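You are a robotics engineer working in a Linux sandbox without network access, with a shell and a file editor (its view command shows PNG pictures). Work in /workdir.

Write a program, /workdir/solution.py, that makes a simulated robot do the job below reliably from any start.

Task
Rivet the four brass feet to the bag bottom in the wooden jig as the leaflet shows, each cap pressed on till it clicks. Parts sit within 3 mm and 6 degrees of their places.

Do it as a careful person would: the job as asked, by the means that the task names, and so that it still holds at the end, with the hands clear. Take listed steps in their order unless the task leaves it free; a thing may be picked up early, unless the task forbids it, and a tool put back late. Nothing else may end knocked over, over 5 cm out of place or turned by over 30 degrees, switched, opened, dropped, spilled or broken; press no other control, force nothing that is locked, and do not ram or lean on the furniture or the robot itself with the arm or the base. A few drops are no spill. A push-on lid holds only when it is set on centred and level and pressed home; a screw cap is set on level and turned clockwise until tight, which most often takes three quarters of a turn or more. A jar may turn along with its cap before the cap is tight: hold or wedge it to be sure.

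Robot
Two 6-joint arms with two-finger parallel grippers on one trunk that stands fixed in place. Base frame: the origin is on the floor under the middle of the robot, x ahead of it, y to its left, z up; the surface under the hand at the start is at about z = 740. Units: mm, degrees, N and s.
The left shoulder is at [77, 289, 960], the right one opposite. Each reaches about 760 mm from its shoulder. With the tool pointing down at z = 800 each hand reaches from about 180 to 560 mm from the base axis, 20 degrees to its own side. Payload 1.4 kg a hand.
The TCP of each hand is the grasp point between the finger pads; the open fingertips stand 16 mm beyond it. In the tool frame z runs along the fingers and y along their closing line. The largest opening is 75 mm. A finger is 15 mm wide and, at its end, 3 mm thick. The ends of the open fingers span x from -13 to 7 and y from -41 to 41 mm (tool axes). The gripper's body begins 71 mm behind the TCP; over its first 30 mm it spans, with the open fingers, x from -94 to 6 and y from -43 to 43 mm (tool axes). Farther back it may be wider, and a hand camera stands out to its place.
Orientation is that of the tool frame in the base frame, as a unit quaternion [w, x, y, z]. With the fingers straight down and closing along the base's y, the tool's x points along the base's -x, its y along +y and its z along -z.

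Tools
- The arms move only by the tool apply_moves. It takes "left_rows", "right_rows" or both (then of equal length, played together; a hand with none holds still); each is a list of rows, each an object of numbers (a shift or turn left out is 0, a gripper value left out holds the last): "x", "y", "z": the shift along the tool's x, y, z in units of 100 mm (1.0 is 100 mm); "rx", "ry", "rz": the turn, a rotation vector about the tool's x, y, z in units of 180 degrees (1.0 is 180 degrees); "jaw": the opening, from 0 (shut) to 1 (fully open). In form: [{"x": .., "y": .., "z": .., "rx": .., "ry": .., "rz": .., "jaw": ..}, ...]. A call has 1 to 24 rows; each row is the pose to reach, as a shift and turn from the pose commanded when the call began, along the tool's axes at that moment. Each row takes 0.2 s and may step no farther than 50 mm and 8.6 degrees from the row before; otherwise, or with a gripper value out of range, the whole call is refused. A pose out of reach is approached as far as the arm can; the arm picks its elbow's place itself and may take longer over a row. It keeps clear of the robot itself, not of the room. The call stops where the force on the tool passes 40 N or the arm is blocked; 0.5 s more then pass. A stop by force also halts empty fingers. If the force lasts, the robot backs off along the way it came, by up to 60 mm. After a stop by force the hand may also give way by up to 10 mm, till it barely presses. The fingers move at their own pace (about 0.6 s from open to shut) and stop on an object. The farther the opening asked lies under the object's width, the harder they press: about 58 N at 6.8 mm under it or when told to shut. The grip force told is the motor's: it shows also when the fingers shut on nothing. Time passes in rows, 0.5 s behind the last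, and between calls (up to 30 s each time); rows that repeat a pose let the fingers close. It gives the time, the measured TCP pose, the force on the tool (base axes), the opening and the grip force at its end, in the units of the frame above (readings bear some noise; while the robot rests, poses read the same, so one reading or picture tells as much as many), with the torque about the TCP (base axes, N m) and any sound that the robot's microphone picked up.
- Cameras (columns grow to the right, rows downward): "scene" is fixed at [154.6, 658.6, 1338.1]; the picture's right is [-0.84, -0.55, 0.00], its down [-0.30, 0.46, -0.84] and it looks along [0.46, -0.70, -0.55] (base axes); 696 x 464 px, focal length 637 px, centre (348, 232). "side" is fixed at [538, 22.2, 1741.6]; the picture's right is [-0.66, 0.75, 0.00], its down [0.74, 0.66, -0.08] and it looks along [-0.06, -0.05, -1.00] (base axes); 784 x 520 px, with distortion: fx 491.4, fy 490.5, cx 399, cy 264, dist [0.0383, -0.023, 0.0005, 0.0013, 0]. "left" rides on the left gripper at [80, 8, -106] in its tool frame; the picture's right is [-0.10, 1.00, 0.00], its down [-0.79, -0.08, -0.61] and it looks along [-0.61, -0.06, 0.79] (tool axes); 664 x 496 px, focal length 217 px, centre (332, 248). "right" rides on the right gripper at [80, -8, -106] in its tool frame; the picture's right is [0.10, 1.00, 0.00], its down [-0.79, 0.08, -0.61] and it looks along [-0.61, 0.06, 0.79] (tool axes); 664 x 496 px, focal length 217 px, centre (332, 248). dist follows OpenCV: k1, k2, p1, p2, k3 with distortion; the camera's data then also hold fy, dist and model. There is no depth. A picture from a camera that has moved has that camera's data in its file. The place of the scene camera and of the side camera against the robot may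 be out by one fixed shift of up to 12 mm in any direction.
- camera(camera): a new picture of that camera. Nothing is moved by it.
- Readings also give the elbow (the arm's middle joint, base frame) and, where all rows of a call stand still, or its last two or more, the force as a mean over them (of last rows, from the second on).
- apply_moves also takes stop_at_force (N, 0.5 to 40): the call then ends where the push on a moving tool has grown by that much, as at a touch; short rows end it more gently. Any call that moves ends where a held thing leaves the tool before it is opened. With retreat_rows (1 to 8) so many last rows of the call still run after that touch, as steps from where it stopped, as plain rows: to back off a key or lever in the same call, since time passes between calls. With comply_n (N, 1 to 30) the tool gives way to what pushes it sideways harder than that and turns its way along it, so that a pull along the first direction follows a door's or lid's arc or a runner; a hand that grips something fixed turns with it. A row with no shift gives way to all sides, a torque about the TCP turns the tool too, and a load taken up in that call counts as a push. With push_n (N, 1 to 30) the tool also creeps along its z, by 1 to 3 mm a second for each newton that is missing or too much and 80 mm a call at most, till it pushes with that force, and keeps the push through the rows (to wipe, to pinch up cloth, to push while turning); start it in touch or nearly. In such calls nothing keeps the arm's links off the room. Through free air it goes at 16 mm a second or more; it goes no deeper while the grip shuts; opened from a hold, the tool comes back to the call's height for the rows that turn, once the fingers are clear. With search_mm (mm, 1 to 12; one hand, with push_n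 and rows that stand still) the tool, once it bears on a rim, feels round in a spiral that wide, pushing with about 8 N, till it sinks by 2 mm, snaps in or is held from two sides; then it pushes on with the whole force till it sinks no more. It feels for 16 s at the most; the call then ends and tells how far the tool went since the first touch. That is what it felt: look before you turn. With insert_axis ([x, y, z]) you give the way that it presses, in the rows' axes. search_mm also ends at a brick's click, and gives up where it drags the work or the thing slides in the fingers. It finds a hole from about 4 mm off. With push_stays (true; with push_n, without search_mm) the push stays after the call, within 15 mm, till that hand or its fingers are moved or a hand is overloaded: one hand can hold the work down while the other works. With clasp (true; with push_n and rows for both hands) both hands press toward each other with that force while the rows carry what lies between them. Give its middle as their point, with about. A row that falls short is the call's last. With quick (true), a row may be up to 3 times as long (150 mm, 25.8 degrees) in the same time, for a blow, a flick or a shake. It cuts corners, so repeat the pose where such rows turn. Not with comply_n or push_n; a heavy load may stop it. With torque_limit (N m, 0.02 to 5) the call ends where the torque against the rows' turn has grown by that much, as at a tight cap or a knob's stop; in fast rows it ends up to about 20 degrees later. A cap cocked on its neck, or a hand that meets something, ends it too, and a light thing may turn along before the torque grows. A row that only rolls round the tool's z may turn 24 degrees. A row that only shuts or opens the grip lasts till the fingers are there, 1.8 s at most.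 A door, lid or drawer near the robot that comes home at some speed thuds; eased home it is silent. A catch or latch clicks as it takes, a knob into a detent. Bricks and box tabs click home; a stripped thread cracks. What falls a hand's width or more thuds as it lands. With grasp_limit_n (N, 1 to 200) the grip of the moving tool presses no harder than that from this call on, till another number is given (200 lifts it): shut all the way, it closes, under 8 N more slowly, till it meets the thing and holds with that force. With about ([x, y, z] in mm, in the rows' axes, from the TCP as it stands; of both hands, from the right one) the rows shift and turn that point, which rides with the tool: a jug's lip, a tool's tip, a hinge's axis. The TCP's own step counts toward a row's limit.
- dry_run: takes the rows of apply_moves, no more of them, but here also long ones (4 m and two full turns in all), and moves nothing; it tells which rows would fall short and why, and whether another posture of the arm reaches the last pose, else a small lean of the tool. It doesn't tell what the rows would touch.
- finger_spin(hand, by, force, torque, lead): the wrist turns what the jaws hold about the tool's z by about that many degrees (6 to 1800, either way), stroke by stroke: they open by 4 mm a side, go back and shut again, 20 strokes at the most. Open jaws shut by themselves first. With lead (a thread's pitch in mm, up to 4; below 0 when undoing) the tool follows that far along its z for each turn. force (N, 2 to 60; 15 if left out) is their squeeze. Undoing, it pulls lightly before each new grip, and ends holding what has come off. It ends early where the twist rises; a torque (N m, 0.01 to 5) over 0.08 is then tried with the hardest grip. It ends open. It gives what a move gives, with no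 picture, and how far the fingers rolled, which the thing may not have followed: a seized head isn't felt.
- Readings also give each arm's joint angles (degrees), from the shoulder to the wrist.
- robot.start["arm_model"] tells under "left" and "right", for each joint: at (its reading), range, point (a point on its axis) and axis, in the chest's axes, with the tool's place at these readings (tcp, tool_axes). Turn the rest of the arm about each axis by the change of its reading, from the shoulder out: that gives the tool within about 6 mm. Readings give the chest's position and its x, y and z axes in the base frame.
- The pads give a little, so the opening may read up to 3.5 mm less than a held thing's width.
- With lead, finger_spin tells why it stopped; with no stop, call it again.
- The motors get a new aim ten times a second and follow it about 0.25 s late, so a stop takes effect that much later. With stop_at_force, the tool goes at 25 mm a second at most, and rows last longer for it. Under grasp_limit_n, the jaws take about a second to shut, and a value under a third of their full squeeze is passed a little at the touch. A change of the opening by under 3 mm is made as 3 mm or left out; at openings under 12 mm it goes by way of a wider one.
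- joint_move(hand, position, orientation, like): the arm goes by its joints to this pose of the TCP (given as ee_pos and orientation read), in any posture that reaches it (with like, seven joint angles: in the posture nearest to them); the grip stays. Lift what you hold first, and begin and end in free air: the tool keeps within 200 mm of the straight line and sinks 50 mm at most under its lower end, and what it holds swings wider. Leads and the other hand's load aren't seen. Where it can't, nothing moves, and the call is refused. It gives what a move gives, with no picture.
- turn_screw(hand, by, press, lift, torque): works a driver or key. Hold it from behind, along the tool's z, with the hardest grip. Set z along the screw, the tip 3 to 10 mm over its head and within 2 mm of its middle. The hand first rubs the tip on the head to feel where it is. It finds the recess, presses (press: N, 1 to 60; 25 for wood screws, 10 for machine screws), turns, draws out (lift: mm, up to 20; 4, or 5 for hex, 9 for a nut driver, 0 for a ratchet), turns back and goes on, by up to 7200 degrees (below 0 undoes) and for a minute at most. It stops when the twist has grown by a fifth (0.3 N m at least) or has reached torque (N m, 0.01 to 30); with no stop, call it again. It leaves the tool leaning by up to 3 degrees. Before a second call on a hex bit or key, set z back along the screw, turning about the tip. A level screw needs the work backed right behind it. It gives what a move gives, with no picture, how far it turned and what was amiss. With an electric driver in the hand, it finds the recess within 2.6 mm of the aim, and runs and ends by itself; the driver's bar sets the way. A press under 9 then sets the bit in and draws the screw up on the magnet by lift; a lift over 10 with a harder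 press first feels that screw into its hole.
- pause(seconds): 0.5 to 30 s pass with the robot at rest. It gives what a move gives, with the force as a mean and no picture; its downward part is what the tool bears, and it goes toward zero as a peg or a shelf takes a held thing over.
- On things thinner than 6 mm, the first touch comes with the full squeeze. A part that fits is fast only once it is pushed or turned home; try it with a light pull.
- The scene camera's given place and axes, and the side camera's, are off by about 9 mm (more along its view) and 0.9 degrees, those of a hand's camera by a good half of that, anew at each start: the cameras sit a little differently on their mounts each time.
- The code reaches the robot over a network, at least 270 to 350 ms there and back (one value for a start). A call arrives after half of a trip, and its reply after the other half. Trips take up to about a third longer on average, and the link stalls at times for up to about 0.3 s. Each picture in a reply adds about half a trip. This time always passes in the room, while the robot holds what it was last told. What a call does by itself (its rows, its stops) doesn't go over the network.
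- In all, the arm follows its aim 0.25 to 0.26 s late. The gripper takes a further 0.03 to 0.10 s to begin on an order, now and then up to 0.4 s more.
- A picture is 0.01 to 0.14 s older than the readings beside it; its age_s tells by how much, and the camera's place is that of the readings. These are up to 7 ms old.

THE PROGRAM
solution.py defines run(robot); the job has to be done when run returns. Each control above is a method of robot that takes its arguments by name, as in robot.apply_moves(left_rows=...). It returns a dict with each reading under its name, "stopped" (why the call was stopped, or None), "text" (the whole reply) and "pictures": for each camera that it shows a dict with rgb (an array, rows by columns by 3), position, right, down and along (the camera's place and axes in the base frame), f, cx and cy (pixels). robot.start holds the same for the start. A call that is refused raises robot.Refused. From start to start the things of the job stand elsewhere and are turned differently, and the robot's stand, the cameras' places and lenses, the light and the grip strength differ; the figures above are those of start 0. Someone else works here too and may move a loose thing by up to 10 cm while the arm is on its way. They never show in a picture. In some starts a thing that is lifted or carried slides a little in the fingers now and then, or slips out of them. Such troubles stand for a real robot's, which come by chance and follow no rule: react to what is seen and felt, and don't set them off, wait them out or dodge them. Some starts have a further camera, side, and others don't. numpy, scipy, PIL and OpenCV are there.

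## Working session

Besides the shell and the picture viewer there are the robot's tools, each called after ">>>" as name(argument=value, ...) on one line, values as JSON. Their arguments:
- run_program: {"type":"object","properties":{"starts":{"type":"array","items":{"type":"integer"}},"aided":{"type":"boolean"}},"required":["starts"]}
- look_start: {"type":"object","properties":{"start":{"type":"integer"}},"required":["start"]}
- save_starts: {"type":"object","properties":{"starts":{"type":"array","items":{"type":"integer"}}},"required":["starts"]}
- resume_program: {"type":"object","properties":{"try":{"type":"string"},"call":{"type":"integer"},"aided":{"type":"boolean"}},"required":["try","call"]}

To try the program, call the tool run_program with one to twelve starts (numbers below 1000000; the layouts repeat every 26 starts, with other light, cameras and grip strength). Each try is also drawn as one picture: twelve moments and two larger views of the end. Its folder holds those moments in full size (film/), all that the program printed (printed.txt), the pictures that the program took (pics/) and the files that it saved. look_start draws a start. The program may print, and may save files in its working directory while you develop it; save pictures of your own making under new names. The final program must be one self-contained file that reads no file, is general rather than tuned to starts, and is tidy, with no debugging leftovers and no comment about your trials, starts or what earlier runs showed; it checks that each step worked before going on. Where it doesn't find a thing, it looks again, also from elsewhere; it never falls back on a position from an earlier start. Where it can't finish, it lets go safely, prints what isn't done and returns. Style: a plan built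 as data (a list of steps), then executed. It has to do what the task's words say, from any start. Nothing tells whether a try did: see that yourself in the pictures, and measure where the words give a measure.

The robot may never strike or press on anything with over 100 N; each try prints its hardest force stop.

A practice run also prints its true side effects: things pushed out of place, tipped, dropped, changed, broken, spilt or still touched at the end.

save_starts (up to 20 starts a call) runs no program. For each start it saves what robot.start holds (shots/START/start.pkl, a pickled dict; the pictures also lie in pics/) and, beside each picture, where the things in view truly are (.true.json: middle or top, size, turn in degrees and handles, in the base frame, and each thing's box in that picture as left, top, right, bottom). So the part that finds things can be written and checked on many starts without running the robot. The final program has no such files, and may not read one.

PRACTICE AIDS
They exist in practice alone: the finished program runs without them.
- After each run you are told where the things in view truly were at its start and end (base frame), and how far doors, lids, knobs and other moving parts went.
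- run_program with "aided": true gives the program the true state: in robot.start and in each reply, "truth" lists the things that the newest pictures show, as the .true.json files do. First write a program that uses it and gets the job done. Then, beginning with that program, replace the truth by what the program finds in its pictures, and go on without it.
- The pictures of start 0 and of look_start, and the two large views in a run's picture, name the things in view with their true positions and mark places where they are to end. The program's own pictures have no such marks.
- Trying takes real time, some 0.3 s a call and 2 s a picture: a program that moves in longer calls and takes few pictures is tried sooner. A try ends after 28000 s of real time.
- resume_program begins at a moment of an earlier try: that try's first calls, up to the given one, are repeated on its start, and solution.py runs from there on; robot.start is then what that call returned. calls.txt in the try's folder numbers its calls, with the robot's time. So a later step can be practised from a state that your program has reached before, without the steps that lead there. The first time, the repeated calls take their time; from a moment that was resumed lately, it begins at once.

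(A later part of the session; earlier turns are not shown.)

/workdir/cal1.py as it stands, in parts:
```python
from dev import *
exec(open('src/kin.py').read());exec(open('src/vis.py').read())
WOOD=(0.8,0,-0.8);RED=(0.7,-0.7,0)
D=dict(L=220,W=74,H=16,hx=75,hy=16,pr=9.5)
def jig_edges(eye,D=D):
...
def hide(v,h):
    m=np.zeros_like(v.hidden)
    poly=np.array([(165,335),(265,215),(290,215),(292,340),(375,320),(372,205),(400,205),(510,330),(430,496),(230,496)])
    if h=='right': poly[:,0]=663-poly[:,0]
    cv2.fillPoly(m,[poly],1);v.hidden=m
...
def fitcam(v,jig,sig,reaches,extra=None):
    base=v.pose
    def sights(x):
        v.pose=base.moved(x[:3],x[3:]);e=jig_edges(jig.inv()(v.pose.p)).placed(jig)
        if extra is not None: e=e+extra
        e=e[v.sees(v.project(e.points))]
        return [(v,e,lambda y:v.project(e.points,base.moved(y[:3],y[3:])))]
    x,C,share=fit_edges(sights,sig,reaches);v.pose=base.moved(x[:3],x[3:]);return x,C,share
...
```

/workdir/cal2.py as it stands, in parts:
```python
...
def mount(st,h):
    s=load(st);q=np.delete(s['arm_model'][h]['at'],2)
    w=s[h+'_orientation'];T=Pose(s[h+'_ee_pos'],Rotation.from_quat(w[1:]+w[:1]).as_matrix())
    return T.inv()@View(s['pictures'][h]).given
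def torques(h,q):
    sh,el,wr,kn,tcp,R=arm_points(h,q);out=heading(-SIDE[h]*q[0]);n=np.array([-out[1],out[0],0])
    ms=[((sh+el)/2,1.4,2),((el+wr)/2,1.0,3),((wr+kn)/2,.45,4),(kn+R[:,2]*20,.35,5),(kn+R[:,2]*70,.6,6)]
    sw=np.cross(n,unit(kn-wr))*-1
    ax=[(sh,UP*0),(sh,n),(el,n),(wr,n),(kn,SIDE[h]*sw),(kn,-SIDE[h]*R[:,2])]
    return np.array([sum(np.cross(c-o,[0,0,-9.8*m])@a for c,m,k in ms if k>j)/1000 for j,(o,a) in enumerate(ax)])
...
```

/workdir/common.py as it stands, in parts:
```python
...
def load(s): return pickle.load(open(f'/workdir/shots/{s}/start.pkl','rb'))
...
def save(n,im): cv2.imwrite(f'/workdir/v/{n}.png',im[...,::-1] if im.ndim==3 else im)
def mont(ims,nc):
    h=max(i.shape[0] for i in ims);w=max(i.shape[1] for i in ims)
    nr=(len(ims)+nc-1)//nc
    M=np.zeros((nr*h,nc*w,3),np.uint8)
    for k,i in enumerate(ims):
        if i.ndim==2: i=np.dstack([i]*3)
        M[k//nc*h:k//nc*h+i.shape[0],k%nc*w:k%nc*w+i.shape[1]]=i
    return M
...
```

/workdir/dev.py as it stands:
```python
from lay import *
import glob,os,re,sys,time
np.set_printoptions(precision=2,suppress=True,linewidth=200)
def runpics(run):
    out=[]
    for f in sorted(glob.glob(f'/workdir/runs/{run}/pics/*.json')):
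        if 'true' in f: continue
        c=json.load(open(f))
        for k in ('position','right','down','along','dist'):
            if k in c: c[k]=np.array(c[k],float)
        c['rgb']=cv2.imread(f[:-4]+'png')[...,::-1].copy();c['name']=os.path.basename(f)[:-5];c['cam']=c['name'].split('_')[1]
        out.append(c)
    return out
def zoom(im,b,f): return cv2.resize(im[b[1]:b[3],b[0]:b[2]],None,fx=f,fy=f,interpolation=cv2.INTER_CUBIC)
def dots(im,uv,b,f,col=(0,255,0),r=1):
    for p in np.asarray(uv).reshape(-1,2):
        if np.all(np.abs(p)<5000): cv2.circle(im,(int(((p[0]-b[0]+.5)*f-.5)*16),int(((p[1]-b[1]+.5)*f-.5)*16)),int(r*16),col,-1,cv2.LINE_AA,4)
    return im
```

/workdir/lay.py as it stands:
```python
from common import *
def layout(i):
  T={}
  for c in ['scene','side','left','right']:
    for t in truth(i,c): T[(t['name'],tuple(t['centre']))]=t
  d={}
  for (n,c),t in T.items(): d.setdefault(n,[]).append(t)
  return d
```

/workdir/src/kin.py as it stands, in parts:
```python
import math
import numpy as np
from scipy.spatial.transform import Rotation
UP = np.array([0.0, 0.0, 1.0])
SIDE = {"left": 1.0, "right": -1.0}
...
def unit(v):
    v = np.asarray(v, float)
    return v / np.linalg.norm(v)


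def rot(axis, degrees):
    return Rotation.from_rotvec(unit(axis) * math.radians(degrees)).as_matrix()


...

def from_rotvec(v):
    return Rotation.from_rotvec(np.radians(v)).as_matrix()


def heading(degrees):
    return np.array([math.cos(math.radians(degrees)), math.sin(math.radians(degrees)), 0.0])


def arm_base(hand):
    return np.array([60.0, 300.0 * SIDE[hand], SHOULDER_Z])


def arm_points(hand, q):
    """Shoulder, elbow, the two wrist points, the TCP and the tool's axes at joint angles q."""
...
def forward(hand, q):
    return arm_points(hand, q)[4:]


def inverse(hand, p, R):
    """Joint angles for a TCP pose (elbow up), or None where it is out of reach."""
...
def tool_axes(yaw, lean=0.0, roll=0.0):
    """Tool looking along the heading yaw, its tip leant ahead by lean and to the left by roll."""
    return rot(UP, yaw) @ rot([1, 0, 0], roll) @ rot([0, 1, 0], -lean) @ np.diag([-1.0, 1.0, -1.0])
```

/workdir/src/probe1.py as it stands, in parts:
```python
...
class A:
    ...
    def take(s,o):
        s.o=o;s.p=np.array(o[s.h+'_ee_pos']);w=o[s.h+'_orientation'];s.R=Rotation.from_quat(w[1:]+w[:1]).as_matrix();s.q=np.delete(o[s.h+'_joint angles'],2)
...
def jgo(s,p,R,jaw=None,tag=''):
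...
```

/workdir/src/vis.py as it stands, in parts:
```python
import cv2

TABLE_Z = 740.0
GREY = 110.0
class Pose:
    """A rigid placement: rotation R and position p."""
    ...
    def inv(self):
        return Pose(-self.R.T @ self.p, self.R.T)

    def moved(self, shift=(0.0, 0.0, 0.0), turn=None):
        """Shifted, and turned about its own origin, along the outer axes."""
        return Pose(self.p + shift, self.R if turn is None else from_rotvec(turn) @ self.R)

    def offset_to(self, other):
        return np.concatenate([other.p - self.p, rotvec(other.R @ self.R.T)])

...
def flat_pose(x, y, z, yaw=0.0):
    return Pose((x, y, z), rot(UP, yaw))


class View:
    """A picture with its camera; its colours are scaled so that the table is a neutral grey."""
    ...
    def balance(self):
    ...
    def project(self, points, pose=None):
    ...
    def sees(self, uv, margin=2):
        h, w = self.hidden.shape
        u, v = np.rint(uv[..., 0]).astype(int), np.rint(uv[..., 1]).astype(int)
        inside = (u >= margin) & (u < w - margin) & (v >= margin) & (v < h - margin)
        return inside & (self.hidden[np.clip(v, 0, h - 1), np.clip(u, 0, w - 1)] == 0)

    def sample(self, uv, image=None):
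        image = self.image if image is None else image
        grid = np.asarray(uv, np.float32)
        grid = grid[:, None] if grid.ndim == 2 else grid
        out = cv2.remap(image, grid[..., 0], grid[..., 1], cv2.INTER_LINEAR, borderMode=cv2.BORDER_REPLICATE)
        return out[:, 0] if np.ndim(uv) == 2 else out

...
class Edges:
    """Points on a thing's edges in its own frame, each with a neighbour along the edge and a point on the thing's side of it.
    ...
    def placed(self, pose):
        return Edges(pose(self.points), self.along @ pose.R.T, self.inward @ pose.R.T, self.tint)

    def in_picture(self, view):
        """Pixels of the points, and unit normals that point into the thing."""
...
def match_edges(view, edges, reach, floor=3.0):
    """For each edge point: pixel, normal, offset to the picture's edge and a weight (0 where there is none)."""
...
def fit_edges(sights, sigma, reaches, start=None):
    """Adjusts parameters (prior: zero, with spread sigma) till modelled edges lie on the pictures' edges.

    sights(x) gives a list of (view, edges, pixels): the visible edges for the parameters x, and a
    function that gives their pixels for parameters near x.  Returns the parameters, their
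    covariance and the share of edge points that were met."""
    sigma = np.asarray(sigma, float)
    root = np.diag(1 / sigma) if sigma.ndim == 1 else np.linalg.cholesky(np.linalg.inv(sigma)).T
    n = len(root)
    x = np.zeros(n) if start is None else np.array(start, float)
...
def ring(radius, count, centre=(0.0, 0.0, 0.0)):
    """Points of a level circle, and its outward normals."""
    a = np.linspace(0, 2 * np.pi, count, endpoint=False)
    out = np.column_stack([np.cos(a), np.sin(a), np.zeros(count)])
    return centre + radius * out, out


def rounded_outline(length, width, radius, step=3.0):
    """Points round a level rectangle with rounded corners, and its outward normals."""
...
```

```bash
cd /workdir; python3 - <<'E'
s=open('src/kin.py').read()
a=s.index('def rot(axis');b=s.index('def heading')
s=s[:a]+'''def from_rotvec(v):
    return cv2.Rodrigues(np.radians(np.asarray(v, float)))[0]


def rotvec(R):
    return np.degrees(Rotation.from_matrix(R).as_rotvec())


def rot(axis, degrees):
    return from_rotvec(unit(axis) * degrees)


'''+s[b:]
s=s.replace('import numpy as np','import cv2\nimport numpy as np')
open('src/kin.py','w').write(s)
s=open('src/vis.py').read().replace('import cv2\n\n','');open('src/vis.py','w').write(s)
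E
cat > cal3.py <<'E'
from cal2 import *
OUT=pickle.load(open('cal2.pkl','rb'))
def plate_edges(eye,L,W,r,t,hx,hy,hr,tint):
    pts,out=rounded_outline(L,W,r)
    for sx in (-1,1):
        for sy in (-1,1):
            p,o=ring(hr,12,(sx*hx,sy*hy,0));pts=np.vstack([pts,p]);out=np.vstack([out,-o])
    face=np.sum((eye-pts)*out,1)>0
    return Edges(pts-np.outer(face,UP*t),np.cross(UP,out),np.where(face[:,None],UP,-out),tint)
names=['L','W','H','hx','hy','pr','rx','ry','rz','ryaw','hr','f','k1','cx','cy','bias']
for st in (0,7,11):
  x,obs=OUT[st];P={p['name']:p for p in runpics(f'004_start{st}')}
  red=layout(st)['red bottom panel'][0]
  for hand in SIDE:
    views=[]
    for h,q,cp,cR,C,n in obs:
        if h!=hand: continue
        v=View(P[n],flat_pose(x[36],x[37],756,x[38])@Pose(cp,cR));hide(v,h);v.balance();v.pose=Pose(cp,cR);views.append(v)
    r0=flat_pose(x[36],x[37],756,x[38]).inv()@flat_pose(*red['centre'][:2],757,red['yaw'])
    g=np.array([220,74,16,75,16,9.5,*r0.p,r0.yaw,3.8,217,0,331.5,247.5,0])
    def model(v,g,d,pin=None):
        v.f=np.array([g[11],g[11]]);v.dist=np.array([g[12]/100,0,0,0,0]);v.centre=g[13:15]
        eye=v.pose.p
        # fixed sampling, scaled
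        e=jig_edges(eye);pts=e.points.copy();rim=np.arange(len(e))>=len(e)-96
        pts[~rim]*=[g[0]/220,g[1]/74,g[2]/16];c=np.sign(pts[rim])*[75,16,0];pts[rim]=c*[g[3]/75,g[4]/16,0]+(pts[rim]-c)*g[5]/9.5
        e.points=pts;rp=flat_pose(*g[6:10])
        e=e+plate_edges(r0.inv()(eye),200,58,12,3,g[3],g[4],g[10],RED).placed(rp)
        return e,v.project(e.points,v.pose.moved(d[:3],d[3:]))
    for it,reach in enumerate([16,10,6,4,3,2,2,2,2]):
        free=np.ones(16,bool) if it>3 else np.isin(np.arange(16),[6,7,9])
        H=np.eye(16)*1e-3;b=np.zeros(16);st_=[];rs=[]
        for v in views:
            e,uv=model(v,g,np.zeros(6));ok=v.sees(uv);uv,nr,off,w=match_edges(v,e,reach);w=w*ok;off=off+g[15]
            w=w/(1+(off/max(.5,reach/4))**2)**2
            if it<=3: w=w*(e.tint[:,1]<0)
            Jg=np.column_stack([np.sum((model(v,g+.01*k,np.zeros(6))[1]-uv)*nr,1)/.01 for k in np.eye(16)]);Jg[:,15]=-1;Jg*=free
            Jd=np.column_stack([np.sum((model(v,g,.01*k)[1]-uv)*nr,1)/.01 for k in np.eye(6)])*(it>3)
            A=np.linalg.inv(Jd.T@(Jd*w[:,None])+np.eye(6)*1e-3);B=Jd.T@(Jg*w[:,None]);c=Jd.T@(w*off)
            H+=Jg.T@(Jg*w[:,None])-B.T@A@B;b+=Jg.T@(w*off)-B.T@A@c;st_.append((A,B,c));rs.append(off[(w>0)])
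        dg=np.linalg.solve(H,b);g=g+dg
        for v,(A,B,c) in zip(views,st_): d=A@(c-B@dg);v.pose=v.pose.moved(d[:3],d[3:])
    print(st,hand,' '.join(f'{n}={a:.2f}' for n,a in zip(names,g)),'mad',np.median(np.abs(np.concatenate(rs))).round(3))
E
time python3 cal3.py
```

```text
0 left L=221.22 W=76.10 H=14.85 hx=75.24 hy=16.12 pr=9.34 rx=-38.13 ry=105.45 rz=1.99 ryaw=-7.07 hr=3.98 f=216.26 k1=0.10 cx=330.97 cy=245.16 bias=-0.16 mad 0.137
0 right L=221.30 W=75.93 H=15.02 hx=75.33 hy=16.15 pr=9.37 rx=-38.14 ry=105.44 rz=2.00 ryaw=-7.11 hr=4.22 f=216.64 k1=0.04 cx=331.23 cy=246.47 bias=-0.17 mad 0.14
7 left L=221.60 W=75.85 H=15.97 hx=75.50 hy=16.25 pr=9.22 rx=-1.33 ry=93.09 rz=0.98 ryaw=-6.54 hr=3.83 f=216.32 k1=-0.27 cx=332.46 cy=247.21 bias=-0.17 mad 0.26
7 right L=220.49 W=75.68 H=16.08 hx=75.09 hy=16.15 pr=9.04 rx=-3.69 ry=85.19 rz=1.66 ryaw=-0.59 hr=3.97 f=216.45 k1=0.01 cx=331.59 cy=246.64 bias=-0.33 mad 0.167
11 left L=220.84 W=75.67 H=15.34 hx=75.23 hy=16.16 pr=9.24 rx=-9.36 ry=94.93 rz=2.03 ryaw=2.82 hr=3.86 f=215.73 k1=-0.01 cx=331.97 cy=246.38 bias=-0.15 mad 0.275
11 right L=220.56 W=75.83 H=15.87 hx=75.24 hy=16.08 pr=9.02 rx=-9.34 ry=95.10 rz=1.96 ryaw=2.87 hr=3.91 f=215.17 k1=-0.18 cx=331.03 cy=245.60 bias=-0.23 mad 0.199
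real	0m32.894s
user	0m32.569s
sys	0m0.253s
```

```bash
cd /workdir; sed -i 's/D=dict(L=220,W=74,H=16,hx=75,hy=16,pr=9.5)/D=dict(L=220,W=75.7,H=15,hx=75,hy=16,pr=9.3)/' cal1.py
cat > cal4.py <<'E'
from cal2 import *
OUT=pickle.load(open('cal2.pkl','rb'));NEW={}
def plate_edges(eye,L,W,r,t,hx,hy,hr,tint):
    pts,out=rounded_outline(L,W,r)
    for sx in (-1,1):
        for sy in (-1,1):
            p,o=ring(hr,12,(sx*hx,sy*hy,0));pts=np.vstack([pts,p]);out=np.vstack([out,-o])
    face=np.sum((eye-pts)*out,1)>0
    return Edges(pts-np.outer(face,UP*t),np.cross(UP,out),np.where(face[:,None],UP,-out),tint)
REL={0:(-38,105.1,-7.09),7:(-3.7,85,-.6),11:(-9.3,94.8,2.85)}
for st in (0,7,11):
  x,obs=OUT[st];P={p['name']:p for p in runpics(f'004_start{st}')};new=[]
  rp=flat_pose(*REL[st][:2],2,REL[st][2])
  for h,q,cp,cR,C,n in obs:
    v=View(P[n],flat_pose(x[36],x[37],756,x[38])@Pose(cp,cR));hide(v,h);v.balance();v.pose=Pose(cp,cR)
    xx,C,s=fitcam(v,Pose(),[6,6,6,3,3,3],[8,6,4,3,2,2],plate_edges(rp.inv()(cp),199.6,57.6,12,3,75,16,4.1,RED).placed(rp))
    new.append((h,q,v.pose.p,v.pose.R,C,n,s))
  print(np.array([o[-1] for o in new]))
  NEW[st]=new
pickle.dump(NEW,open('cal4.pkl','wb'))
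E
python3 cal4.py
cat > cal5.py <<'E'
from cal2 import *
NEW=pickle.load(open('cal4.pkl','rb'))
for st in (0,7,11):
  for hand in SIDE:
    M=mount(st,hand)
    obs=[(q,Pose(cp,cR),np.linalg.inv(np.linalg.cholesky(C*.25+np.diag([.5,.5,.5,.1,.1,.1])**2)),torques(hand,q),n) for h,q,cp,cR,C,n,s in NEW[st] if h==hand and s>.75]
    prev=[obs[0][0]]+[o[0] for o in obs[:-1]]
    for name,sig in [('off',[3]*6+[5]*3+[.5]*3+[1e-4]*18),('+comp',[3]*6+[5]*3+[.5]*3+[1e-4,.3,.5,2,2,2]+[1e-4]*12),('+play',[3]*6+[5]*3+[.5]*3+[1e-4,.3,.5,2,2,2]+[.5]*6+[1e-4]*6),('+tsign',[3]*6+[5]*3+[.5]*3+[1e-4,.3,.5,2,2,2]+[1e-4]*6+[.5]*6),('+gain',[3]*6+[5]*3+[.5]*3+[1e-4,.3,.5,2,2,2]+[1e-4]*6+[1.01]*6)]:
        sig=np.array(sig)
        def res(x,raw=False):
            jig=flat_pose(x[30],x[31],755,x[32]);r=[]
            for (q,c,W,t,n),q0 in zip(obs,prev):
                ex=np.tanh(t/.05) if name!='+gain' else (q-[25,45,70,45,90,0])/50
                d=(Pose(*forward(hand,q+x[:6]+x[12:18]*t+x[18:24]*np.tanh((q-q0)/.3)+x[24:30]*ex))@M.moved(x[6:9],x[9:12])).offset_to(jig@c)
                r.append(d if raw else W@d)
            return np.array(r) if raw else np.concatenate(r+[x[:30]/sig])
        x=np.r_[np.zeros(30),480,0,-90]
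        for it in range(4):
            r=res(x);J=np.column_stack([(res(x+1e-3*e)-r)/1e-3 for e in np.eye(33)]);x=x-np.linalg.lstsq(J,r,rcond=None)[0]
        r=res(x,True);print(st,hand,name.ljust(6),'rms',np.sqrt((r**2).mean(0)),'off',x[:6].round(1),'cam',x[6:9].round(1),'c',x[13:18].round(1),x[18:24]+x[24:30] if name in('+play','+tsign','+gain') else '')
E
python3 cal5.py
```

```text
[0.95 0.98 0.94 0.95 0.94 0.94 0.97 0.95 1.   0.98 0.99 0.92 0.92 0.94 1.   1.   0.99 0.96 0.95 0.99 0.98 0.99 1.   0.93 0.96 0.96 0.9  0.94 0.94 0.92 0.88 0.91 0.93 0.97 0.92 0.91 0.91 0.91 0.96
 0.98 0.96 0.96 0.98 0.96 0.96 0.96 0.96 0.98]
[0.91 0.94 0.94 0.95 0.95 0.95 0.94 0.92 0.79 0.88 0.87 0.85 0.88 0.88 0.86 0.83 0.9  0.88 0.84 0.97 0.97 0.96 0.96 0.95 0.96 0.96 0.93 0.88 0.9  0.88 0.99 0.94 0.98 0.94 0.95 0.89 0.9  0.91 0.95
 0.91 0.92 0.97 0.94 0.92 0.92 0.88 0.94 0.86]
[0.91 0.9  0.93 0.92 0.93 0.91 0.96 0.95 0.9  0.89 0.88 0.9  0.89 0.88 0.9  0.86 0.91 0.91 0.94 0.89 0.87 0.87 0.88 0.97 0.96 0.94 0.82 0.95 0.94 0.94 0.75 0.72 0.93 0.91 0.92 0.96 0.97 0.95 0.91
 0.9  0.93 0.91 0.91 0.95 0.96 0.91 0.98 0.97]
0 left off    rms [0.48 0.96 0.69 0.18 0.13 0.16] off [ 0.6 -0.   0.4 -0.7  0.9 -3. ] cam [ 5.1  2.  -6.9] c [ 0.  0.  0. -0.  0.] 
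0 left +comp  rms [0.42 0.97 0.72 0.16 0.09 0.16] off [ 0.1 -0.2 -1.3 -0.6  0.8 -3. ] cam [ 5.1  2.3 -5.8] c [ 0.   0.3  0.4  0.2 -0. ] 
0 left +play  rms [0.29 0.72 0.7  0.17 0.08 0.15] off [-0.3  0.2 -1.7 -0.6  0.8 -3.1] cam [ 5.1  2.3 -6.3] c [-0.   0.3  0.4  0.1  0. ] [-0.11  0.02 -0.02 -0.02 -0.02  0.02]
0 left +tsign rms [0.41 0.97 0.72 0.16 0.09 0.16] off [ 0.3 -0.2 -1.2 -0.7  0.8 -3. ] cam [ 5.   2.3 -5.8] c [ 0.   0.3  0.2 -1.  -0. ] [-0.   -0.   -0.03  0.11  0.15  0.  ]
0 left +gain  rms [0.42 0.95 0.74 0.16 0.09 0.15] off [ 0.1  0.5 -1.7 -0.7  0.8 -3.1] cam [ 4.8  2.2 -6.2] c [-0.1  0.4  0.2 -1.7  0. ] [-0.21  0.12 -0.17 -0.17 -0.75  0.08]
0 right off    rms [0.6  0.82 0.74 0.11 0.13 0.14] off [ 0.8  0.4 -0.1  0.5  0.8 -4.3] cam [-5.5  1.5 11. ] c [0. 0. 0. 0. 0.] 
0 right +comp  rms [0.58 0.73 0.71 0.08 0.1  0.14] off [ 0.6 -0.8 -1.   0.5  0.8 -4.2] cam [-5.2  1.6 12.9] c [ 0.1  0.2  0.2  1.2 -0. ] 
0 right +play  rms [0.43 0.54 0.74 0.08 0.09 0.13] off [ 0.6 -0.4 -1.6  0.5  0.8 -4.1] cam [-5.7  1.8 11.9] c [0.1 0.3 0.1 1.1 0. ] [-0.09 -0.02 -0.01 -0.03 -0.03  0.  ]
0 right +tsign rms [0.58 0.73 0.71 0.08 0.1  0.14] off [ 0.6 -0.8 -0.9  0.5  0.8 -4.2] cam [-5.2  1.6 12.9] c [0.1 0.2 0.2 1.3 0. ] [-0.   -0.02 -0.03  0.01 -0.01  0.  ]
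0 right +gain  rms [0.59 0.72 0.71 0.08 0.1  0.14] off [ 0.6  0.3 -1.4  0.4  0.8 -4.2] cam [-5.3  1.7 12.3] c [-0.   0.3  0.2  1.1  0. ] [-0.12  0.34 -0.04 -0.01 -0.06 -0.05]
7 left off    rms [0.75 1.45 1.86 0.28 0.39 0.17] off [-8.2  0.   0.3  5.3 -1.2  1. ] cam [ 5.5 -1.9  0.5] c [-0.  0. -0.  0.  0.] 
7 left +comp  rms [0.79 1.41 1.59 0.27 0.39 0.17] off [-7.   0.3 -3.3  5.3 -1.2  0.8] cam [ 5.3 -1.8  0.7] c [-0.   0.8 -0.4  1.1  0. ] 
7 left +play  rms [0.66 1.24 1.56 0.27 0.39 0.17] off [-7.8  0.5 -3.   5.1 -1.2  0.9] cam [ 5.1 -1.9 -0.2] c [-0.   0.7 -0.3  1.2 -0. ] [-0.1  -0.04  0.02  0.12 -0.02 -0.04]
7 left +tsign rms [0.77 1.42 1.6  0.27 0.38 0.17] off [-7.5  0.3 -2.6  5.  -1.2  0.8] cam [ 5.3 -1.9  0.6] c [-0.   0.7 -0.5  2.3 -0. ] [-0.    0.01 -0.07  0.33 -0.21 -0.  ]
7 left +gain  rms [0.82 1.39 1.49 0.25 0.34 0.18] off [-5.8 -0.7  1.7  3.8 -1.3  0.8] cam [ 5.1 -1.8 -0.6] c [ 0.   0.   1.7  0.3 -0. ] [-0.08 -1.15 -0.81  0.96 -0.45  0.02]
7 right off    rms [0.83 0.69 0.91 0.22 0.18 0.14] off [ 1.9 -0.2  1.  -1.   1.6  2.2] cam [ 0.  -3.9 -7.2] c [ 0.  0.  0.  0. -0.] 
7 right +comp  rms [0.78 0.7  0.9  0.17 0.14 0.14] off [ 1.7 -0.8 -0.2 -0.8  1.6  2.2] cam [ 0.4 -3.9 -5.1] c [ 0.   0.2  0.5  1.1 -0. ] 
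7 right +play  rms [0.7  0.51 0.88 0.16 0.14 0.13] off [ 2.  -0.5 -0.3 -0.8  1.6  2.2] cam [ 0.1 -3.8 -5.7] c [0.  0.2 0.5 1.2 0. ] [-0.09 -0.03 -0.01  0.05  0.04  0.04]
7 right +tsign rms [0.78 0.7  0.9  0.17 0.14 0.14] off [ 1.7 -0.8 -0.2 -0.8  1.6  2.2] cam [ 0.4 -3.9 -5.1] c [ 0.   0.3  0.6  1.2 -0. ] [-0.   -0.02 -0.01 -0.01 -0.03  0.  ]
7 right +gain  rms [0.8  0.68 0.83 0.16 0.14 0.14] off [ 1.6  1.2  0.8 -1.2  1.6  2.2] cam [ 0.2 -3.9 -6.1] c [-0.2  0.2  0.4  2.7 -0. ] [-0.05  0.35 -0.75 -0.4   0.67 -0.01]
11 left off    rms [0.99 1.   0.49 0.23 0.22 0.14] off [ 0.4 -0.1  0.2  0.2  2.9  1.3] cam [-4.7 -2.   8.3] c [-0.  0.  0.  0. -0.] 
11 left +comp  rms [0.79 1.08 0.52 0.19 0.18 0.12] off [ 0.2 -0.7 -0.3  0.6  2.9  1.2] cam [-4.2 -1.9 11.1] c [ 0.   0.1  0.7  1.7 -0. ] 
11 left +play  rms [0.74 0.86 0.54 0.2  0.18 0.1 ] off [-0.8 -0.3 -0.7  0.6  2.9  1.2] cam [-4.5 -1.9 10.2] c [0.  0.1 0.7 1.9 0. ] [-0.1  -0.02 -0.   -0.   -0.    0.03]
11 left +tsign rms [0.78 1.08 0.53 0.2  0.18 0.12] off [ 0.1 -0.7 -0.   0.6  2.9  1.3] cam [-4.2 -1.9 11.1] c [0.  0.  0.6 1.7 0. ] [-0.   -0.02 -0.    0.07  0.01  0.  ]
11 left +gain  rms [0.77 1.05 0.52 0.18 0.18 0.13] off [ 0.  -1.2  0.3  0.5  2.9  1.2] cam [-4.1 -1.9 11.6] c [ 0.1 -0.   1.2 -0.5 -0. ] [ 0.15 -0.06  0.1   0.32 -0.85 -0.01]
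11 right off    rms [1.09 1.58 1.96 0.26 0.35 0.22] off [17.6  0.4 -0.  -0.2 -0.1 -2.1] cam [-1.   2.3 -5.4] c [0. 0. 0. 0. 0.] 
11 right +comp  rms [1.07 1.6  1.96 0.25 0.33 0.23] off [16.5  0.3 -0.6 -0.1 -0.2 -2.1] cam [-0.9  2.3 -4.1] c [0.  0.1 0.5 0.8 0. ] 
11 right +play  rms [0.93 1.57 1.95 0.24 0.32 0.19] off [16.   0.5 -1.6  0.2 -0.2 -2. ] cam [-0.8  2.5 -3.9] c [ 0.   0.2  0.5  0.8 -0. ] [-0.09 -0.    0.02 -0.12  0.01 -0.11]
11 right +tsign rms [1.07 1.6  1.96 0.25 0.33 0.23] off [16.5  0.3 -0.6 -0.1 -0.2 -2.1] cam [-0.9  2.3 -4.1] c [ 0.   0.1  0.5  0.5 -0. ] [-0.    0.01 -0.02  0.02  0.04 -0.  ]
11 right +gain  rms [0.96 1.48 1.79 0.25 0.32 0.23] off [15.   0.4 -4.   0.1 -0.2 -2. ] cam [-0.9  2.  -3.3] c [0.1 0.4 2.3 2.1 0. ] [0.01 1.37 2.08 2.31 0.55 0.02]
```

```bash
cd /workdir; cat > fing.py <<'E'
from dev import *
exec(open('src/kin.py').read());exec(open('src/vis.py').read())
al=unit([-.6093,-.0598,.7907]);ri=unit([-.0977,.9952,0]);ri=unit(ri-al*(ri@al))
M0=Pose([79.5,8,-105.9],np.column_stack([ri,np.cross(al,ri),al]))
def mk(p,h):
    p=dict(p)
    if h=='right': p['rgb']=p['rgb'][:,::-1]
    v=View(p,M0);v.image=np.ascontiguousarray(v.image);v.image=np.log(v.image+15)*60;return v
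items=[]  # (mount index, view, width)
for i in range(26):
    s=load(i)
    for k,h in enumerate(SIDE): items.append([2*i+k,mk(s['pictures'][h],h),75.])
for st in (0,7,11):
    P=runpics(f'004_start{st}')
    for k,h in enumerate(SIDE):
        for j,w in enumerate([75,45,22.5,0]):
            if j in (0,3): items.append([2*st+k,mk(P[4+28*k+j],h),w])
            else: items.append([2*st+k,mk(P[4+28*k+j],h),w])
ZO=np.array([14.5,8,0,-8,-16,-24,-32,-40.]);ZH=np.array([14.5,8,0,-10,-20,-30.])
g=np.r_[[2.3,3.8,5.8,8.5,12.5,16.5,20.5,24],[7.]*8,[-9,-15,-23,-33,-44,-56.],[0,0,0,0.5,1,1.5],[7,16.]]
DARK=(-.33,-.33,-.33)
def edges(g,w):
    E=None
    for s in (1,-1):
        z=np.linspace(14,-39,36);f=lambda z:np.c_[np.interp(-z,-ZO,g[8:16]),s*(w/2+np.interp(-z,-ZO,g[:8])),z]
        e=Edges(f(z),f(z-.3)-f(z+.3),(0,-s,0),DARK)
        z=np.linspace(13,-29,20);f=lambda z:np.c_[np.interp(-z,-ZH,g[16:22]),s*(w/2+np.interp(-z,-ZH,g[22:28])),z]
        if w>30: e=e+Edges(f(z),f(z-.3)-f(z+.3),(0,s,0),DARK)
        e=e+Edges([(g[28],s*(w/2+y),g[29]) for y in (.8,1,1.2)],(0,1,0),(0,0,-1),DARK)
        E=e if E is None else E+e
    return E
def shift_search(v,e,reach):
    uv,n=e.in_picture(v);gray=cv2.GaussianBlur(v.image.mean(2),(0,0),1.2);gy,gx=np.gradient(gray)
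    d=np.stack(np.meshgrid(*[np.arange(-reach,reach+1.)]*2),-1).reshape(-1,2);at=uv[None]+d[:,None]
    s=np.clip(-(v.sample(at,gx)*n[:,0]+v.sample(at,gy)*n[:,1]),-2,4).mean(1);return d[s.argmax()]
X=np.zeros((52,6));sig=np.array([5,5,5,.4,.4,.4])
def refit(i,reaches,start):
    its=[t for t in items if t[0]==i]
    def sights(x):
        out=[]
        for _,v,w in its:
            v.pose=M0.moved(x[:3],x[3:]);e=edges(g,w);out.append((v,e,lambda y,v=v,e=e:v.project(e.points,M0.moved(y[:3],y[3:]))))
        return out
    return fit_edges(sights,sig,reaches,start)
for rnd in range(3):
    sh=[]
    for i in range(52):
        v=items[i][1];best=None
        for dz in (-8,0,8):
            x=np.r_[M0.R[:,2]*dz,0,0,0];v.pose=M0.moved(x[:3]);d=shift_search(v,edges(g,75),18);x[:3]-=M0.R[:,:2]@d*120/217
            r=refit(i,[6,4,3,2],x)
            if best is None or r[2]>best[2]: best=r
        X[i]=best[0];sh.append(best[2])
    for reach in (4,3,2,2):
        H=np.eye(30)*.02;b=np.zeros(30);st_=[]
        D2=np.zeros((0,30))
        for a,n in ((8,8),(22,6)):
            m=np.zeros((n-2,30));m[:,a:a+n]=np.diff(np.eye(n),2,axis=0);D2=np.vstack([D2,m*5])
        m=np.zeros((1,30));m[0,8]=5;m[0,28]=-5;D2=np.vstack([D2,m])
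        H+=D2.T@D2;b-=D2.T@D2@g
        for i in range(52):
            Jg=[];Jd=[];W=[];O=[]
            for _,v,w in [t for t in items if t[0]==i]:
                v.pose=M0.moved(X[i,:3],X[i,3:]);e=edges(g,w);uv,nr,off,wt=match_edges(v,e,reach);W.append(wt/(1+(off/max(.5,reach/4))**2)**2);O.append(off)
                Jg.append(np.column_stack([np.sum((v.project(edges(g+.01*k,w).points)-uv)*nr,1)/.01 for k in np.eye(30)]))
                Jd.append(np.column_stack([np.sum((v.project(e.points,M0.moved((X[i]+.01*k)[:3],(X[i]+.01*k)[3:]))-uv)*nr,1)/.01 for k in np.eye(6)]))
            Jg,Jd,w,off=np.vstack(Jg),np.vstack(Jd),np.concatenate(W)*4,np.concatenate(O)
            A=np.linalg.inv(Jd.T@(Jd*w[:,None])+np.diag(sig**-2.));B=Jd.T@(Jg*w[:,None]);c=Jd.T@(w*off)-X[i]/sig**2
            H+=Jg.T@(Jg*w[:,None])-B.T@A@B;b+=Jg.T@(w*off)-B.T@A@c;st_.append((A,B,c))
        dg=np.linalg.solve(H,b);g=g+dg
        for i,(A,B,c) in enumerate(st_): X[i]+=A@(c-B@dg)
    print('share',np.sort(sh)[:6],np.median(sh))
print('t',g[:8],'\nx',g[8:16],'\nhx',g[16:22],'\nhy',g[22:28],g[28:]);print('mean',X.mean(0),'std',X.std(0),'cam axes',(X[:,:3]@M0.R).std(0),np.abs(X[:,:3]@M0.R).max(0))
for st in (0,7,11): print(st,X[2*st],X[2*st+1])
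pickle.dump((g,X),open('fing.pkl','wb'))
ims=[]
for k in (3,20,52,55,61,62):
    i,v,w=items[k];v.pose=M0.moved(X[i,:3],X[i,3:]);b=(200,195,470,345)
    ims.append(dots(zoom(np.clip((v.image-180)*1.8,0,255).astype(np.uint8),b,2.5),v.project(edges(g,w).points),b,2.5))
save('a',mont(ims,3))
E
time python3 fing.py
```

```text
share [0.33 0.45 0.46 0.46 0.46 0.47] 0.5084745762711864
share [0.81 0.85 0.86 0.86 0.87 0.87] 0.9576271186440678
share [0.85 0.85 0.86 0.86 0.86 0.87] 0.978813559322034
t [ 3.57  4.78  6.26  7.71 10.91 14.27 17.62 21.  ] 
x [6.   5.95 5.91 5.91 5.98 6.02 6.03 6.03] 
hx [ -8.25 -14.99 -22.25 -31.1  -39.93 -48.66] 
hy [0.19 0.33 0.66 1.24 1.83 2.4 ] [ 5.93 18.39]
mean [ 0.03  0.07  2.75  0.05  0.02 -0.03] std [4.67 3.2  5.49 0.28 0.26 0.21] cam axes [3.2  3.11 6.5 ] [ 8.    7.53 22.64]
0 [ 5.24  1.76 -3.51  0.12  0.27 -0.22] [-5.5  -2.54 13.61  0.17 -0.37 -0.08]
7 [ 5.16 -0.75 -0.33  0.35  0.29  0.49] [ 1.03  3.45 -3.65  0.52 -0.4  -0.17]
11 [-4.74 -2.01 11.1   0.18 -0.05  0.21] [ 0.06 -3.05 -2.36  0.24  0.03 -0.  ]
real	0m22.502s
user	0m20.704s
sys	0m0.907s
```

View /workdir/v/a.png

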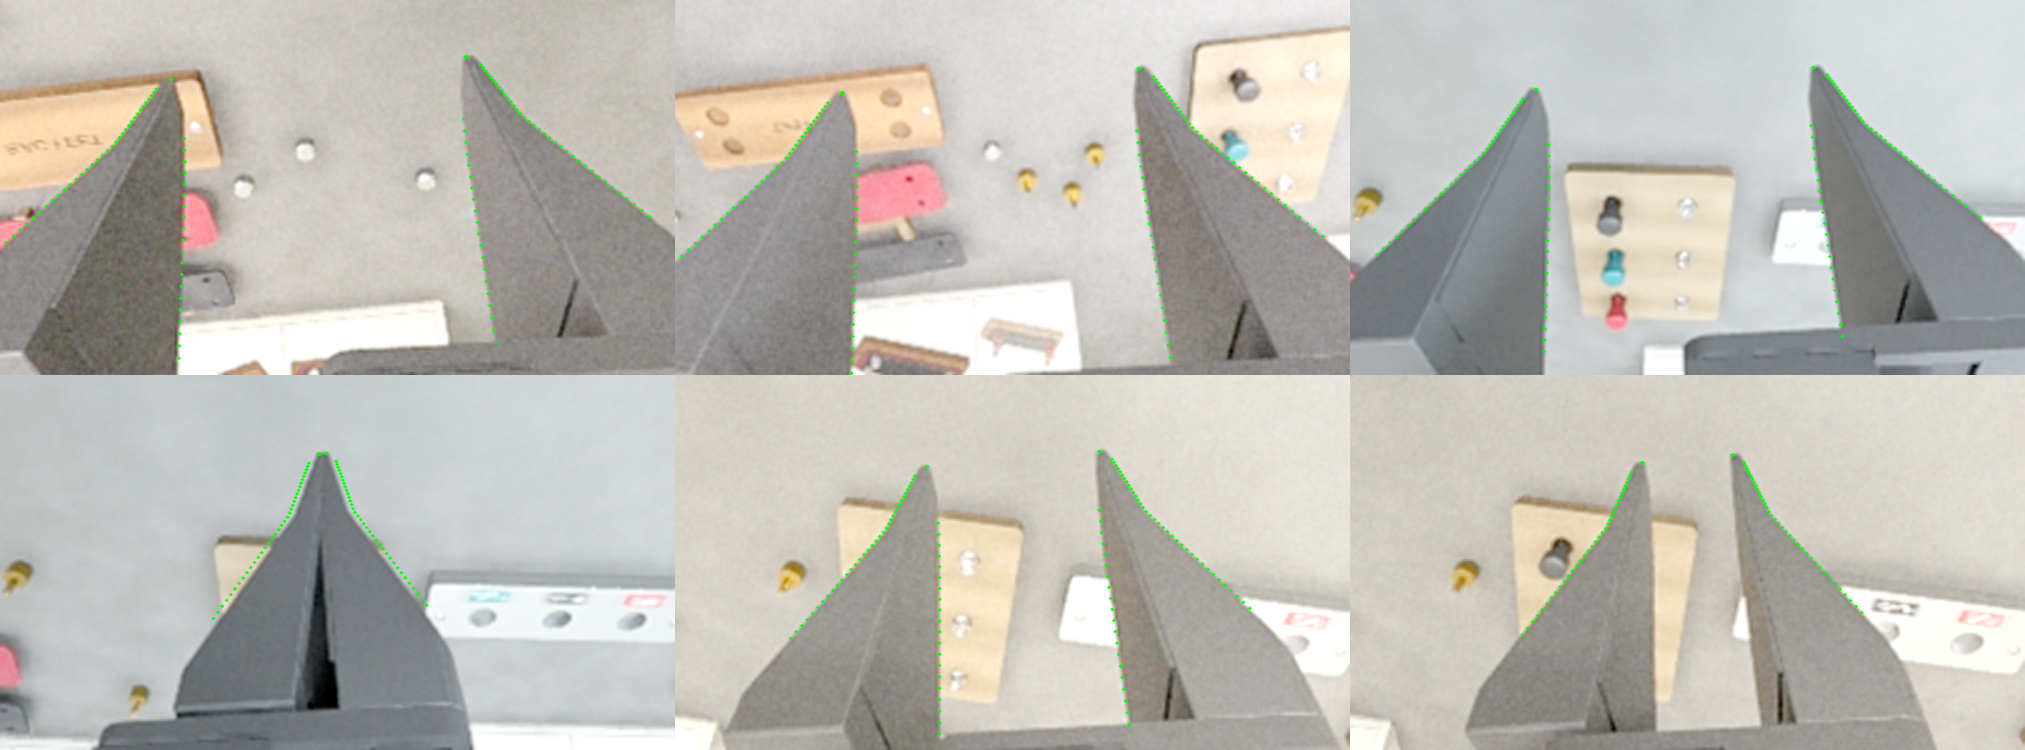

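```bash
cd /workdir; python3 - <<'E'
s=open('fing.py').read()
s=s.replace("if j in (0,3): items.append([2*st+k,mk(P[4+28*k+j],h),w])\n            else: items.append([2*st+k,mk(P[4+28*k+j],h),w])","if j<3: items.append([2*st+k,mk(P[4+28*k+j],h),w])")
s=s.replace("ZO=np.array([14.5,8,0,-8,-16,-24,-32,-40.]);ZH=np.array([14.5,8,0,-10,-20,-30.])","ZO=np.array([13.5,8,0,-9,-16,-24,-32,-42.]);ZH=np.array([11,6,0,-10,-20,-32.])")
s=s.replace("g=np.r_[[2.3,3.8,5.8,8.5,12.5,16.5,20.5,24],[7.]*8,[-9,-15,-23,-33,-44,-56.],[0,0,0,0.5,1,1.5],[7,16.]]","g=np.r_[[3.2,4.3,5.8,7.4,10,13.3,16.7,20.8],[6.]*8,[-9,-14,-20,-29,-38,-48.5],[0.2,0.3,0.6,1.2,1.8,2.4],[6,16.]]")
s=s.replace("np.linspace(14,-39,36)","np.linspace(13,-41,36)").replace("np.linspace(13,-29,20)","np.linspace(10,-31,20)").replace("(3,20,52,55,61,62)","(3,20,52,54,60,62)")
s=s.replace("H+=D2.T@D2;b-=D2.T@D2@g","H+=D2.T@D2;b-=D2.T@D2@g;H[29,29]+=1000;b[29]+=1000*(16-g[29])")
open('fing.py','w').write(s)
E
python3 fing.py
cat src/kin.py src/probe1.py > solution.py; cat >> solution.py <<'E'
def send(a,path):
    rows=[dict(zip(['x','y','z','rx','ry','rz','jaw'],map(float,[*(a.cR.T@(p-a.cp)/100),*(rotvec(a.cR.T@b)/180),a.jaw]))) for p,b in path]
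    o=a.r.apply_moves(**{a.h+'_rows':rows});a.take(o);a.cp,a.cR=path[-1];a.q=inverse(a.h,a.p,a.R)
def run(robot):
    a=A(robot,'left');h='left';rng=np.random.default_rng(0);rec=[]
    p0=np.array([480,80,830.]);R=tool_axes(-25,20);a.jgo(p0,R)
    print(robot.dry_run(left_rows=[{'x':0.0}])['text'][:400])
    for d in ([0,0,0],[3,0,0],[30,0,-10],[0,0,0]):
        q=Rotation.from_matrix(a.cR).as_quat()
        o=robot.joint_move(hand='left',position=list(map(float,p0+d)),orientation=list(map(float,np.roll(q,1))));a.take(o);print(o['t'],a.p-p0-d,a.q-inverse(h,p0+d,R))
    a.q=inverse(h,a.p,a.R)
    for mode in ['int','lag','dither']:
        E=[];lag=np.array([[-.2,-.3,-.3,-.3,-.2,-.3],[.2,.3,.3,.3,.2,.3]]);bias=np.zeros(6)
        for k in range(8):
            p=p0+rng.uniform(-6,6,3);qd=inverse(h,p,R);e=[]
            for it in range(4):
                qc=inverse(h,a.cp,a.cR);q0=a.q.copy();err=qd-q0
                if mode=='int':
                    qn=qd if it==0 else qc+err*.8
                    send(a,[forward(h,qn)]*2)
                elif mode=='lag':
                    side=(err>0).astype(int);qn=np.where(np.abs(err)>.04,qd+lag[side,np.arange(6)],qd+lag.mean(0))
                    send(a,[forward(h,qn)]*2)
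                    for j in range(6):
                        m=a.q[j]-q0[j]
                        if abs(m)>.1 or abs(err[j])>.04: lag[side[j],j]+=.5*(qn[j]-a.q[j]-lag[side[j],j])
                else:
                    if it: bias+=err*.8
                    qn=qd+bias;amp=np.array([.5,-.7,.7,.7,.7,.7])
                    send(a,[forward(h,qn+amp*f) for f in (1,1,-.8,-.8,.55,.55,-.35,-.35,0,0)])
                rec.append((mode,q0,qc,qn,a.q.copy()));e.append(np.linalg.norm(a.p-p))
            E.append(e)
        print(mode,np.round(np.mean(E,0),2).tolist(),np.round(np.max(E,0),2).tolist(),lag.round(2).tolist() if mode=='lag' else '')
    pickle.dump(rec,open('log.pkl','wb'))
E
```

```text
share [0.92 0.93 0.94 0.95 0.95 0.95] 0.9830508474576272
share [0.92 0.92 0.95 0.95 0.95 0.95] 0.978813559322034
share [0.92 0.92 0.95 0.95 0.95 0.95] 0.9830508474576272
t [ 3.4   4.58  6.12  7.73 10.38 13.71 17.06 21.26] 
x [6.08 5.83 5.73 5.72 5.86 5.93 5.95 5.97] 
hx [-10.46 -15.57 -21.36 -30.11 -38.97 -49.14] 
hy [0.23 0.36 0.66 1.2  1.81 2.42] [ 6.43 16.01]
mean [ 0.    0.08  1.34  0.05  0.01 -0.03] std [4.68 3.19 5.49 0.28 0.26 0.21] cam axes [3.2  3.11 6.5 ] [ 7.93  6.69 21.53]
0 [ 5.18  1.79 -4.94  0.11  0.27 -0.2 ] [-5.53 -2.53 12.22  0.18 -0.39 -0.08]
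7 [ 5.15 -0.72 -1.74  0.35  0.27  0.5 ] [ 1.03  3.42 -5.07  0.5  -0.42 -0.18]
11 [-4.83 -1.98  9.68  0.19 -0.02  0.21] [ 0.02 -3.08 -3.74  0.23  0.02 -0.01]
```

>>> run_program(starts=[3,7])

```text
start 3: the program ran to its end; ended at 180 s after 102 calls; force stops 0; side effects: none; picture: runs/005_start3/film.png
truly, at the start (base frame, mm): red bottom panel middle [560.0, -20.0, 755.0], turned -90.0 degrees; bottom stiffener middle [647.0, -20.0, 756.0], turned -90.0 degrees; brass bag foot middle [501.0, 132.0, 754.0], turned -104.0 degrees; brass bag foot middle [569.0, 175.0, 754.0], turned 4.0 degrees; brass bag foot middle [414.0, 193.0, 754.0], turned -120.0 degrees; brass bag foot middle [576.0, 114.0, 754.0], turned 144.0 degrees; rivet cap middle [415.0, -226.0, 746.0], turned -37.0 degrees; rivet cap middle [511.0, -275.0, 746.0], turned -3.0 degrees; rivet cap middle [626.0, -171.0, 746.0], turned 155.0 degrees; rivet cap middle [583.0, -275.0, 746.0], turned 168.0 degrees; cord lock spring middle [460.0, 393.0, 755.0], turned -90.0 degrees; black cord lock plunger middle [460.0, 337.0, 763.0], turned -90.0 degrees; cord lock spring middle [520.0, 393.0, 755.0], turned -90.0 degrees; teal cord lock plunger middle [520.0, 337.0, 763.0], turned -90.0 degrees; spring block middle [520.0, 365.0, 746.0], turned -90.0 degrees; cord lock spring middle [580.0, 393.0, 755.0], turned -90.0 degrees
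truly, at the end (base frame, mm): red bottom panel middle [560.0, -20.0, 755.0], turned -90.0 degrees; bottom stiffener middle [647.0, -20.0, 756.0], turned -90.0 degrees; brass bag foot middle [501.0, 132.0, 754.0], turned -104.0 degrees; brass bag foot middle [569.0, 175.0, 754.0], turned 4.0 degrees; brass bag foot middle [414.0, 193.0, 754.0], turned -120.0 degrees; brass bag foot middle [576.0, 114.0, 754.0], turned 144.0 degrees; rivet cap middle [415.0, -226.0, 746.0], turned -37.0 degrees; rivet cap middle [511.0, -275.0, 746.0], turned -3.0 degrees; rivet cap middle [626.0, -171.0, 746.0], turned 155.0 degrees; rivet cap middle [583.0, -275.0, 746.0], turned 168.0 degrees; panel rest middle [605.0, -20.0, 747.0], turned -90.0 degrees; black cord lock plunger middle [460.0, 337.0, 763.0], turned -90.0 degrees; teal cord lock plunger middle [520.0, 337.0, 763.0], turned -90.0 degrees; red cord lock plunger middle [580.0, 337.0, 763.0], turned -90.0 degrees; spring block middle [520.0, 365.0, 746.0], turned -90.0 degrees; cord lock spring middle [460.0, 393.0, 755.0], turned -90.0 degrees
every row is in reach
5.9 [0.1 1.5 1.1] [-0.2 -0.4  0.5 -0.4 -0.2 -0.3]
7.0 [-0.2  0.3  1.6] [-0.1 -0.5  0.5 -0.4 -0.2 -0.1]
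8.1 [-1.1 -0.1  1.3] [ 0.1 -0.5  0.5 -0.1  0.   0.2]
9.3 [ 0.8  1.2 -2.4] [-0.2  0.4 -0.2  0.  -0.2 -0.3]
int [2.57, 1.3, 1.2, 1.49] [4.26, 2.15, 2.28, 3.07] 
lag [1.91, 1.41, 1.23, 1.36] [4.65, 2.57, 1.91, 2.76] [[-0.04, -0.36, -0.24, -0.06, 0.03, -0.06], [0.05, 0.33, 0.06, 0.18, 0.07, 0.28]]
dither [1.75, 1.89, 1.97, 1.66] [4.24, 3.06, 4.29, 3.41]

start 7: the program ran to its end; ended at 179 s after 102 calls; force stops 0; side effects: none; picture: runs/005_start7/film.png
truly, at the start (base frame, mm): red bottom panel middle [545.0, -16.0, 755.0], turned -91.0 degrees; bottom stiffener middle [632.0, -17.0, 756.0], turned -91.0 degrees; brass bag foot middle [500.0, 265.0, 754.0], turned 12.0 degrees; brass bag foot middle [311.0, 65.0, 754.0], turned -176.0 degrees; brass bag foot middle [367.0, -29.0, 754.0], turned 152.0 degrees; brass bag foot middle [572.0, 145.0, 754.0], turned -158.0 degrees; rivet cap middle [540.0, -192.0, 746.0], turned 66.0 degrees; rivet cap middle [667.0, -240.0, 746.0], turned -32.0 degrees; rivet cap middle [396.0, -224.0, 746.0], turned -10.0 degrees; rivet cap middle [306.0, -25.0, 746.0], turned -21.0 degrees; black cord lock plunger middle [460.0, 337.0, 763.0], turned -90.0 degrees; teal cord lock plunger middle [520.0, 337.0, 763.0], turned -90.0 degrees; panel rest middle [590.0, -17.0, 747.0], turned -91.0 degrees; cord lock spring middle [460.0, 393.0, 755.0], turned -90.0 degrees; spring block middle [520.0, 365.0, 746.0], turned -90.0 degrees; red cord lock plunger middle [580.0, 337.0, 763.0], turned -90.0 degrees
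truly, at the end (base frame, mm): red bottom panel middle [545.0, -16.0, 755.0], turned -91.0 degrees; bottom stiffener middle [632.0, -17.0, 756.0], turned -91.0 degrees; brass bag foot middle [500.0, 265.0, 754.0], turned 12.0 degrees; brass bag foot middle [311.0, 65.0, 754.0], turned -176.0 degrees; brass bag foot middle [367.0, -29.0, 754.0], turned 152.0 degrees; brass bag foot middle [572.0, 145.0, 754.0], turned -158.0 degrees; rivet cap middle [540.0, -192.0, 746.0], turned 66.0 degrees; rivet cap middle [667.0, -240.0, 746.0], turned -32.0 degrees; rivet cap middle [396.0, -224.0, 746.0], turned -10.0 degrees; rivet cap middle [306.0, -25.0, 746.0], turned -21.0 degrees; panel rest middle [590.0, -17.0, 747.0], turned -91.0 degrees; black cord lock plunger middle [460.0, 337.0, 763.0], turned -90.0 degrees; teal cord lock plunger middle [520.0, 337.0, 763.0], turned -90.0 degrees; red cord lock plunger middle [580.0, 337.0, 763.0], turned -90.0 degrees; spring block middle [520.0, 365.0, 746.0], turned -90.0 degrees; cord lock spring middle [460.0, 393.0, 755.0], turned -90.0 degrees
every row is in reach
4.4 [ 0.3 -1.1  2.2] [ 0.1 -0.3 -0.1  0.  -0.1 -0.1]
5.4 [-1.  -0.1  1. ] [ 0.  -0.4  0.5 -0.3 -0.1 -0.1]
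6.6 [ 0.6 -0.6  1.9] [ 0.1 -0.3  0.2 -0.3  0.1 -0. ]
7.8 [ 0.1  0.4 -2.4] [-0.   0.4 -0.2  0.1 -0.1 -0.2]
int [3.05, 1.24, 0.95, 1.45] [5.27, 2.0, 3.05, 3.14] 
lag [1.73, 1.33, 1.45, 1.49] [2.87, 1.87, 3.05, 2.8] [[-0.1, -0.27, -0.47, -0.16, 0.01, -0.12], [0.04, 0.34, 0.32, 0.03, 0.05, -0.01]]
dither [2.06, 1.99, 2.46, 2.14] [3.79, 3.99, 3.61, 3.16]
```

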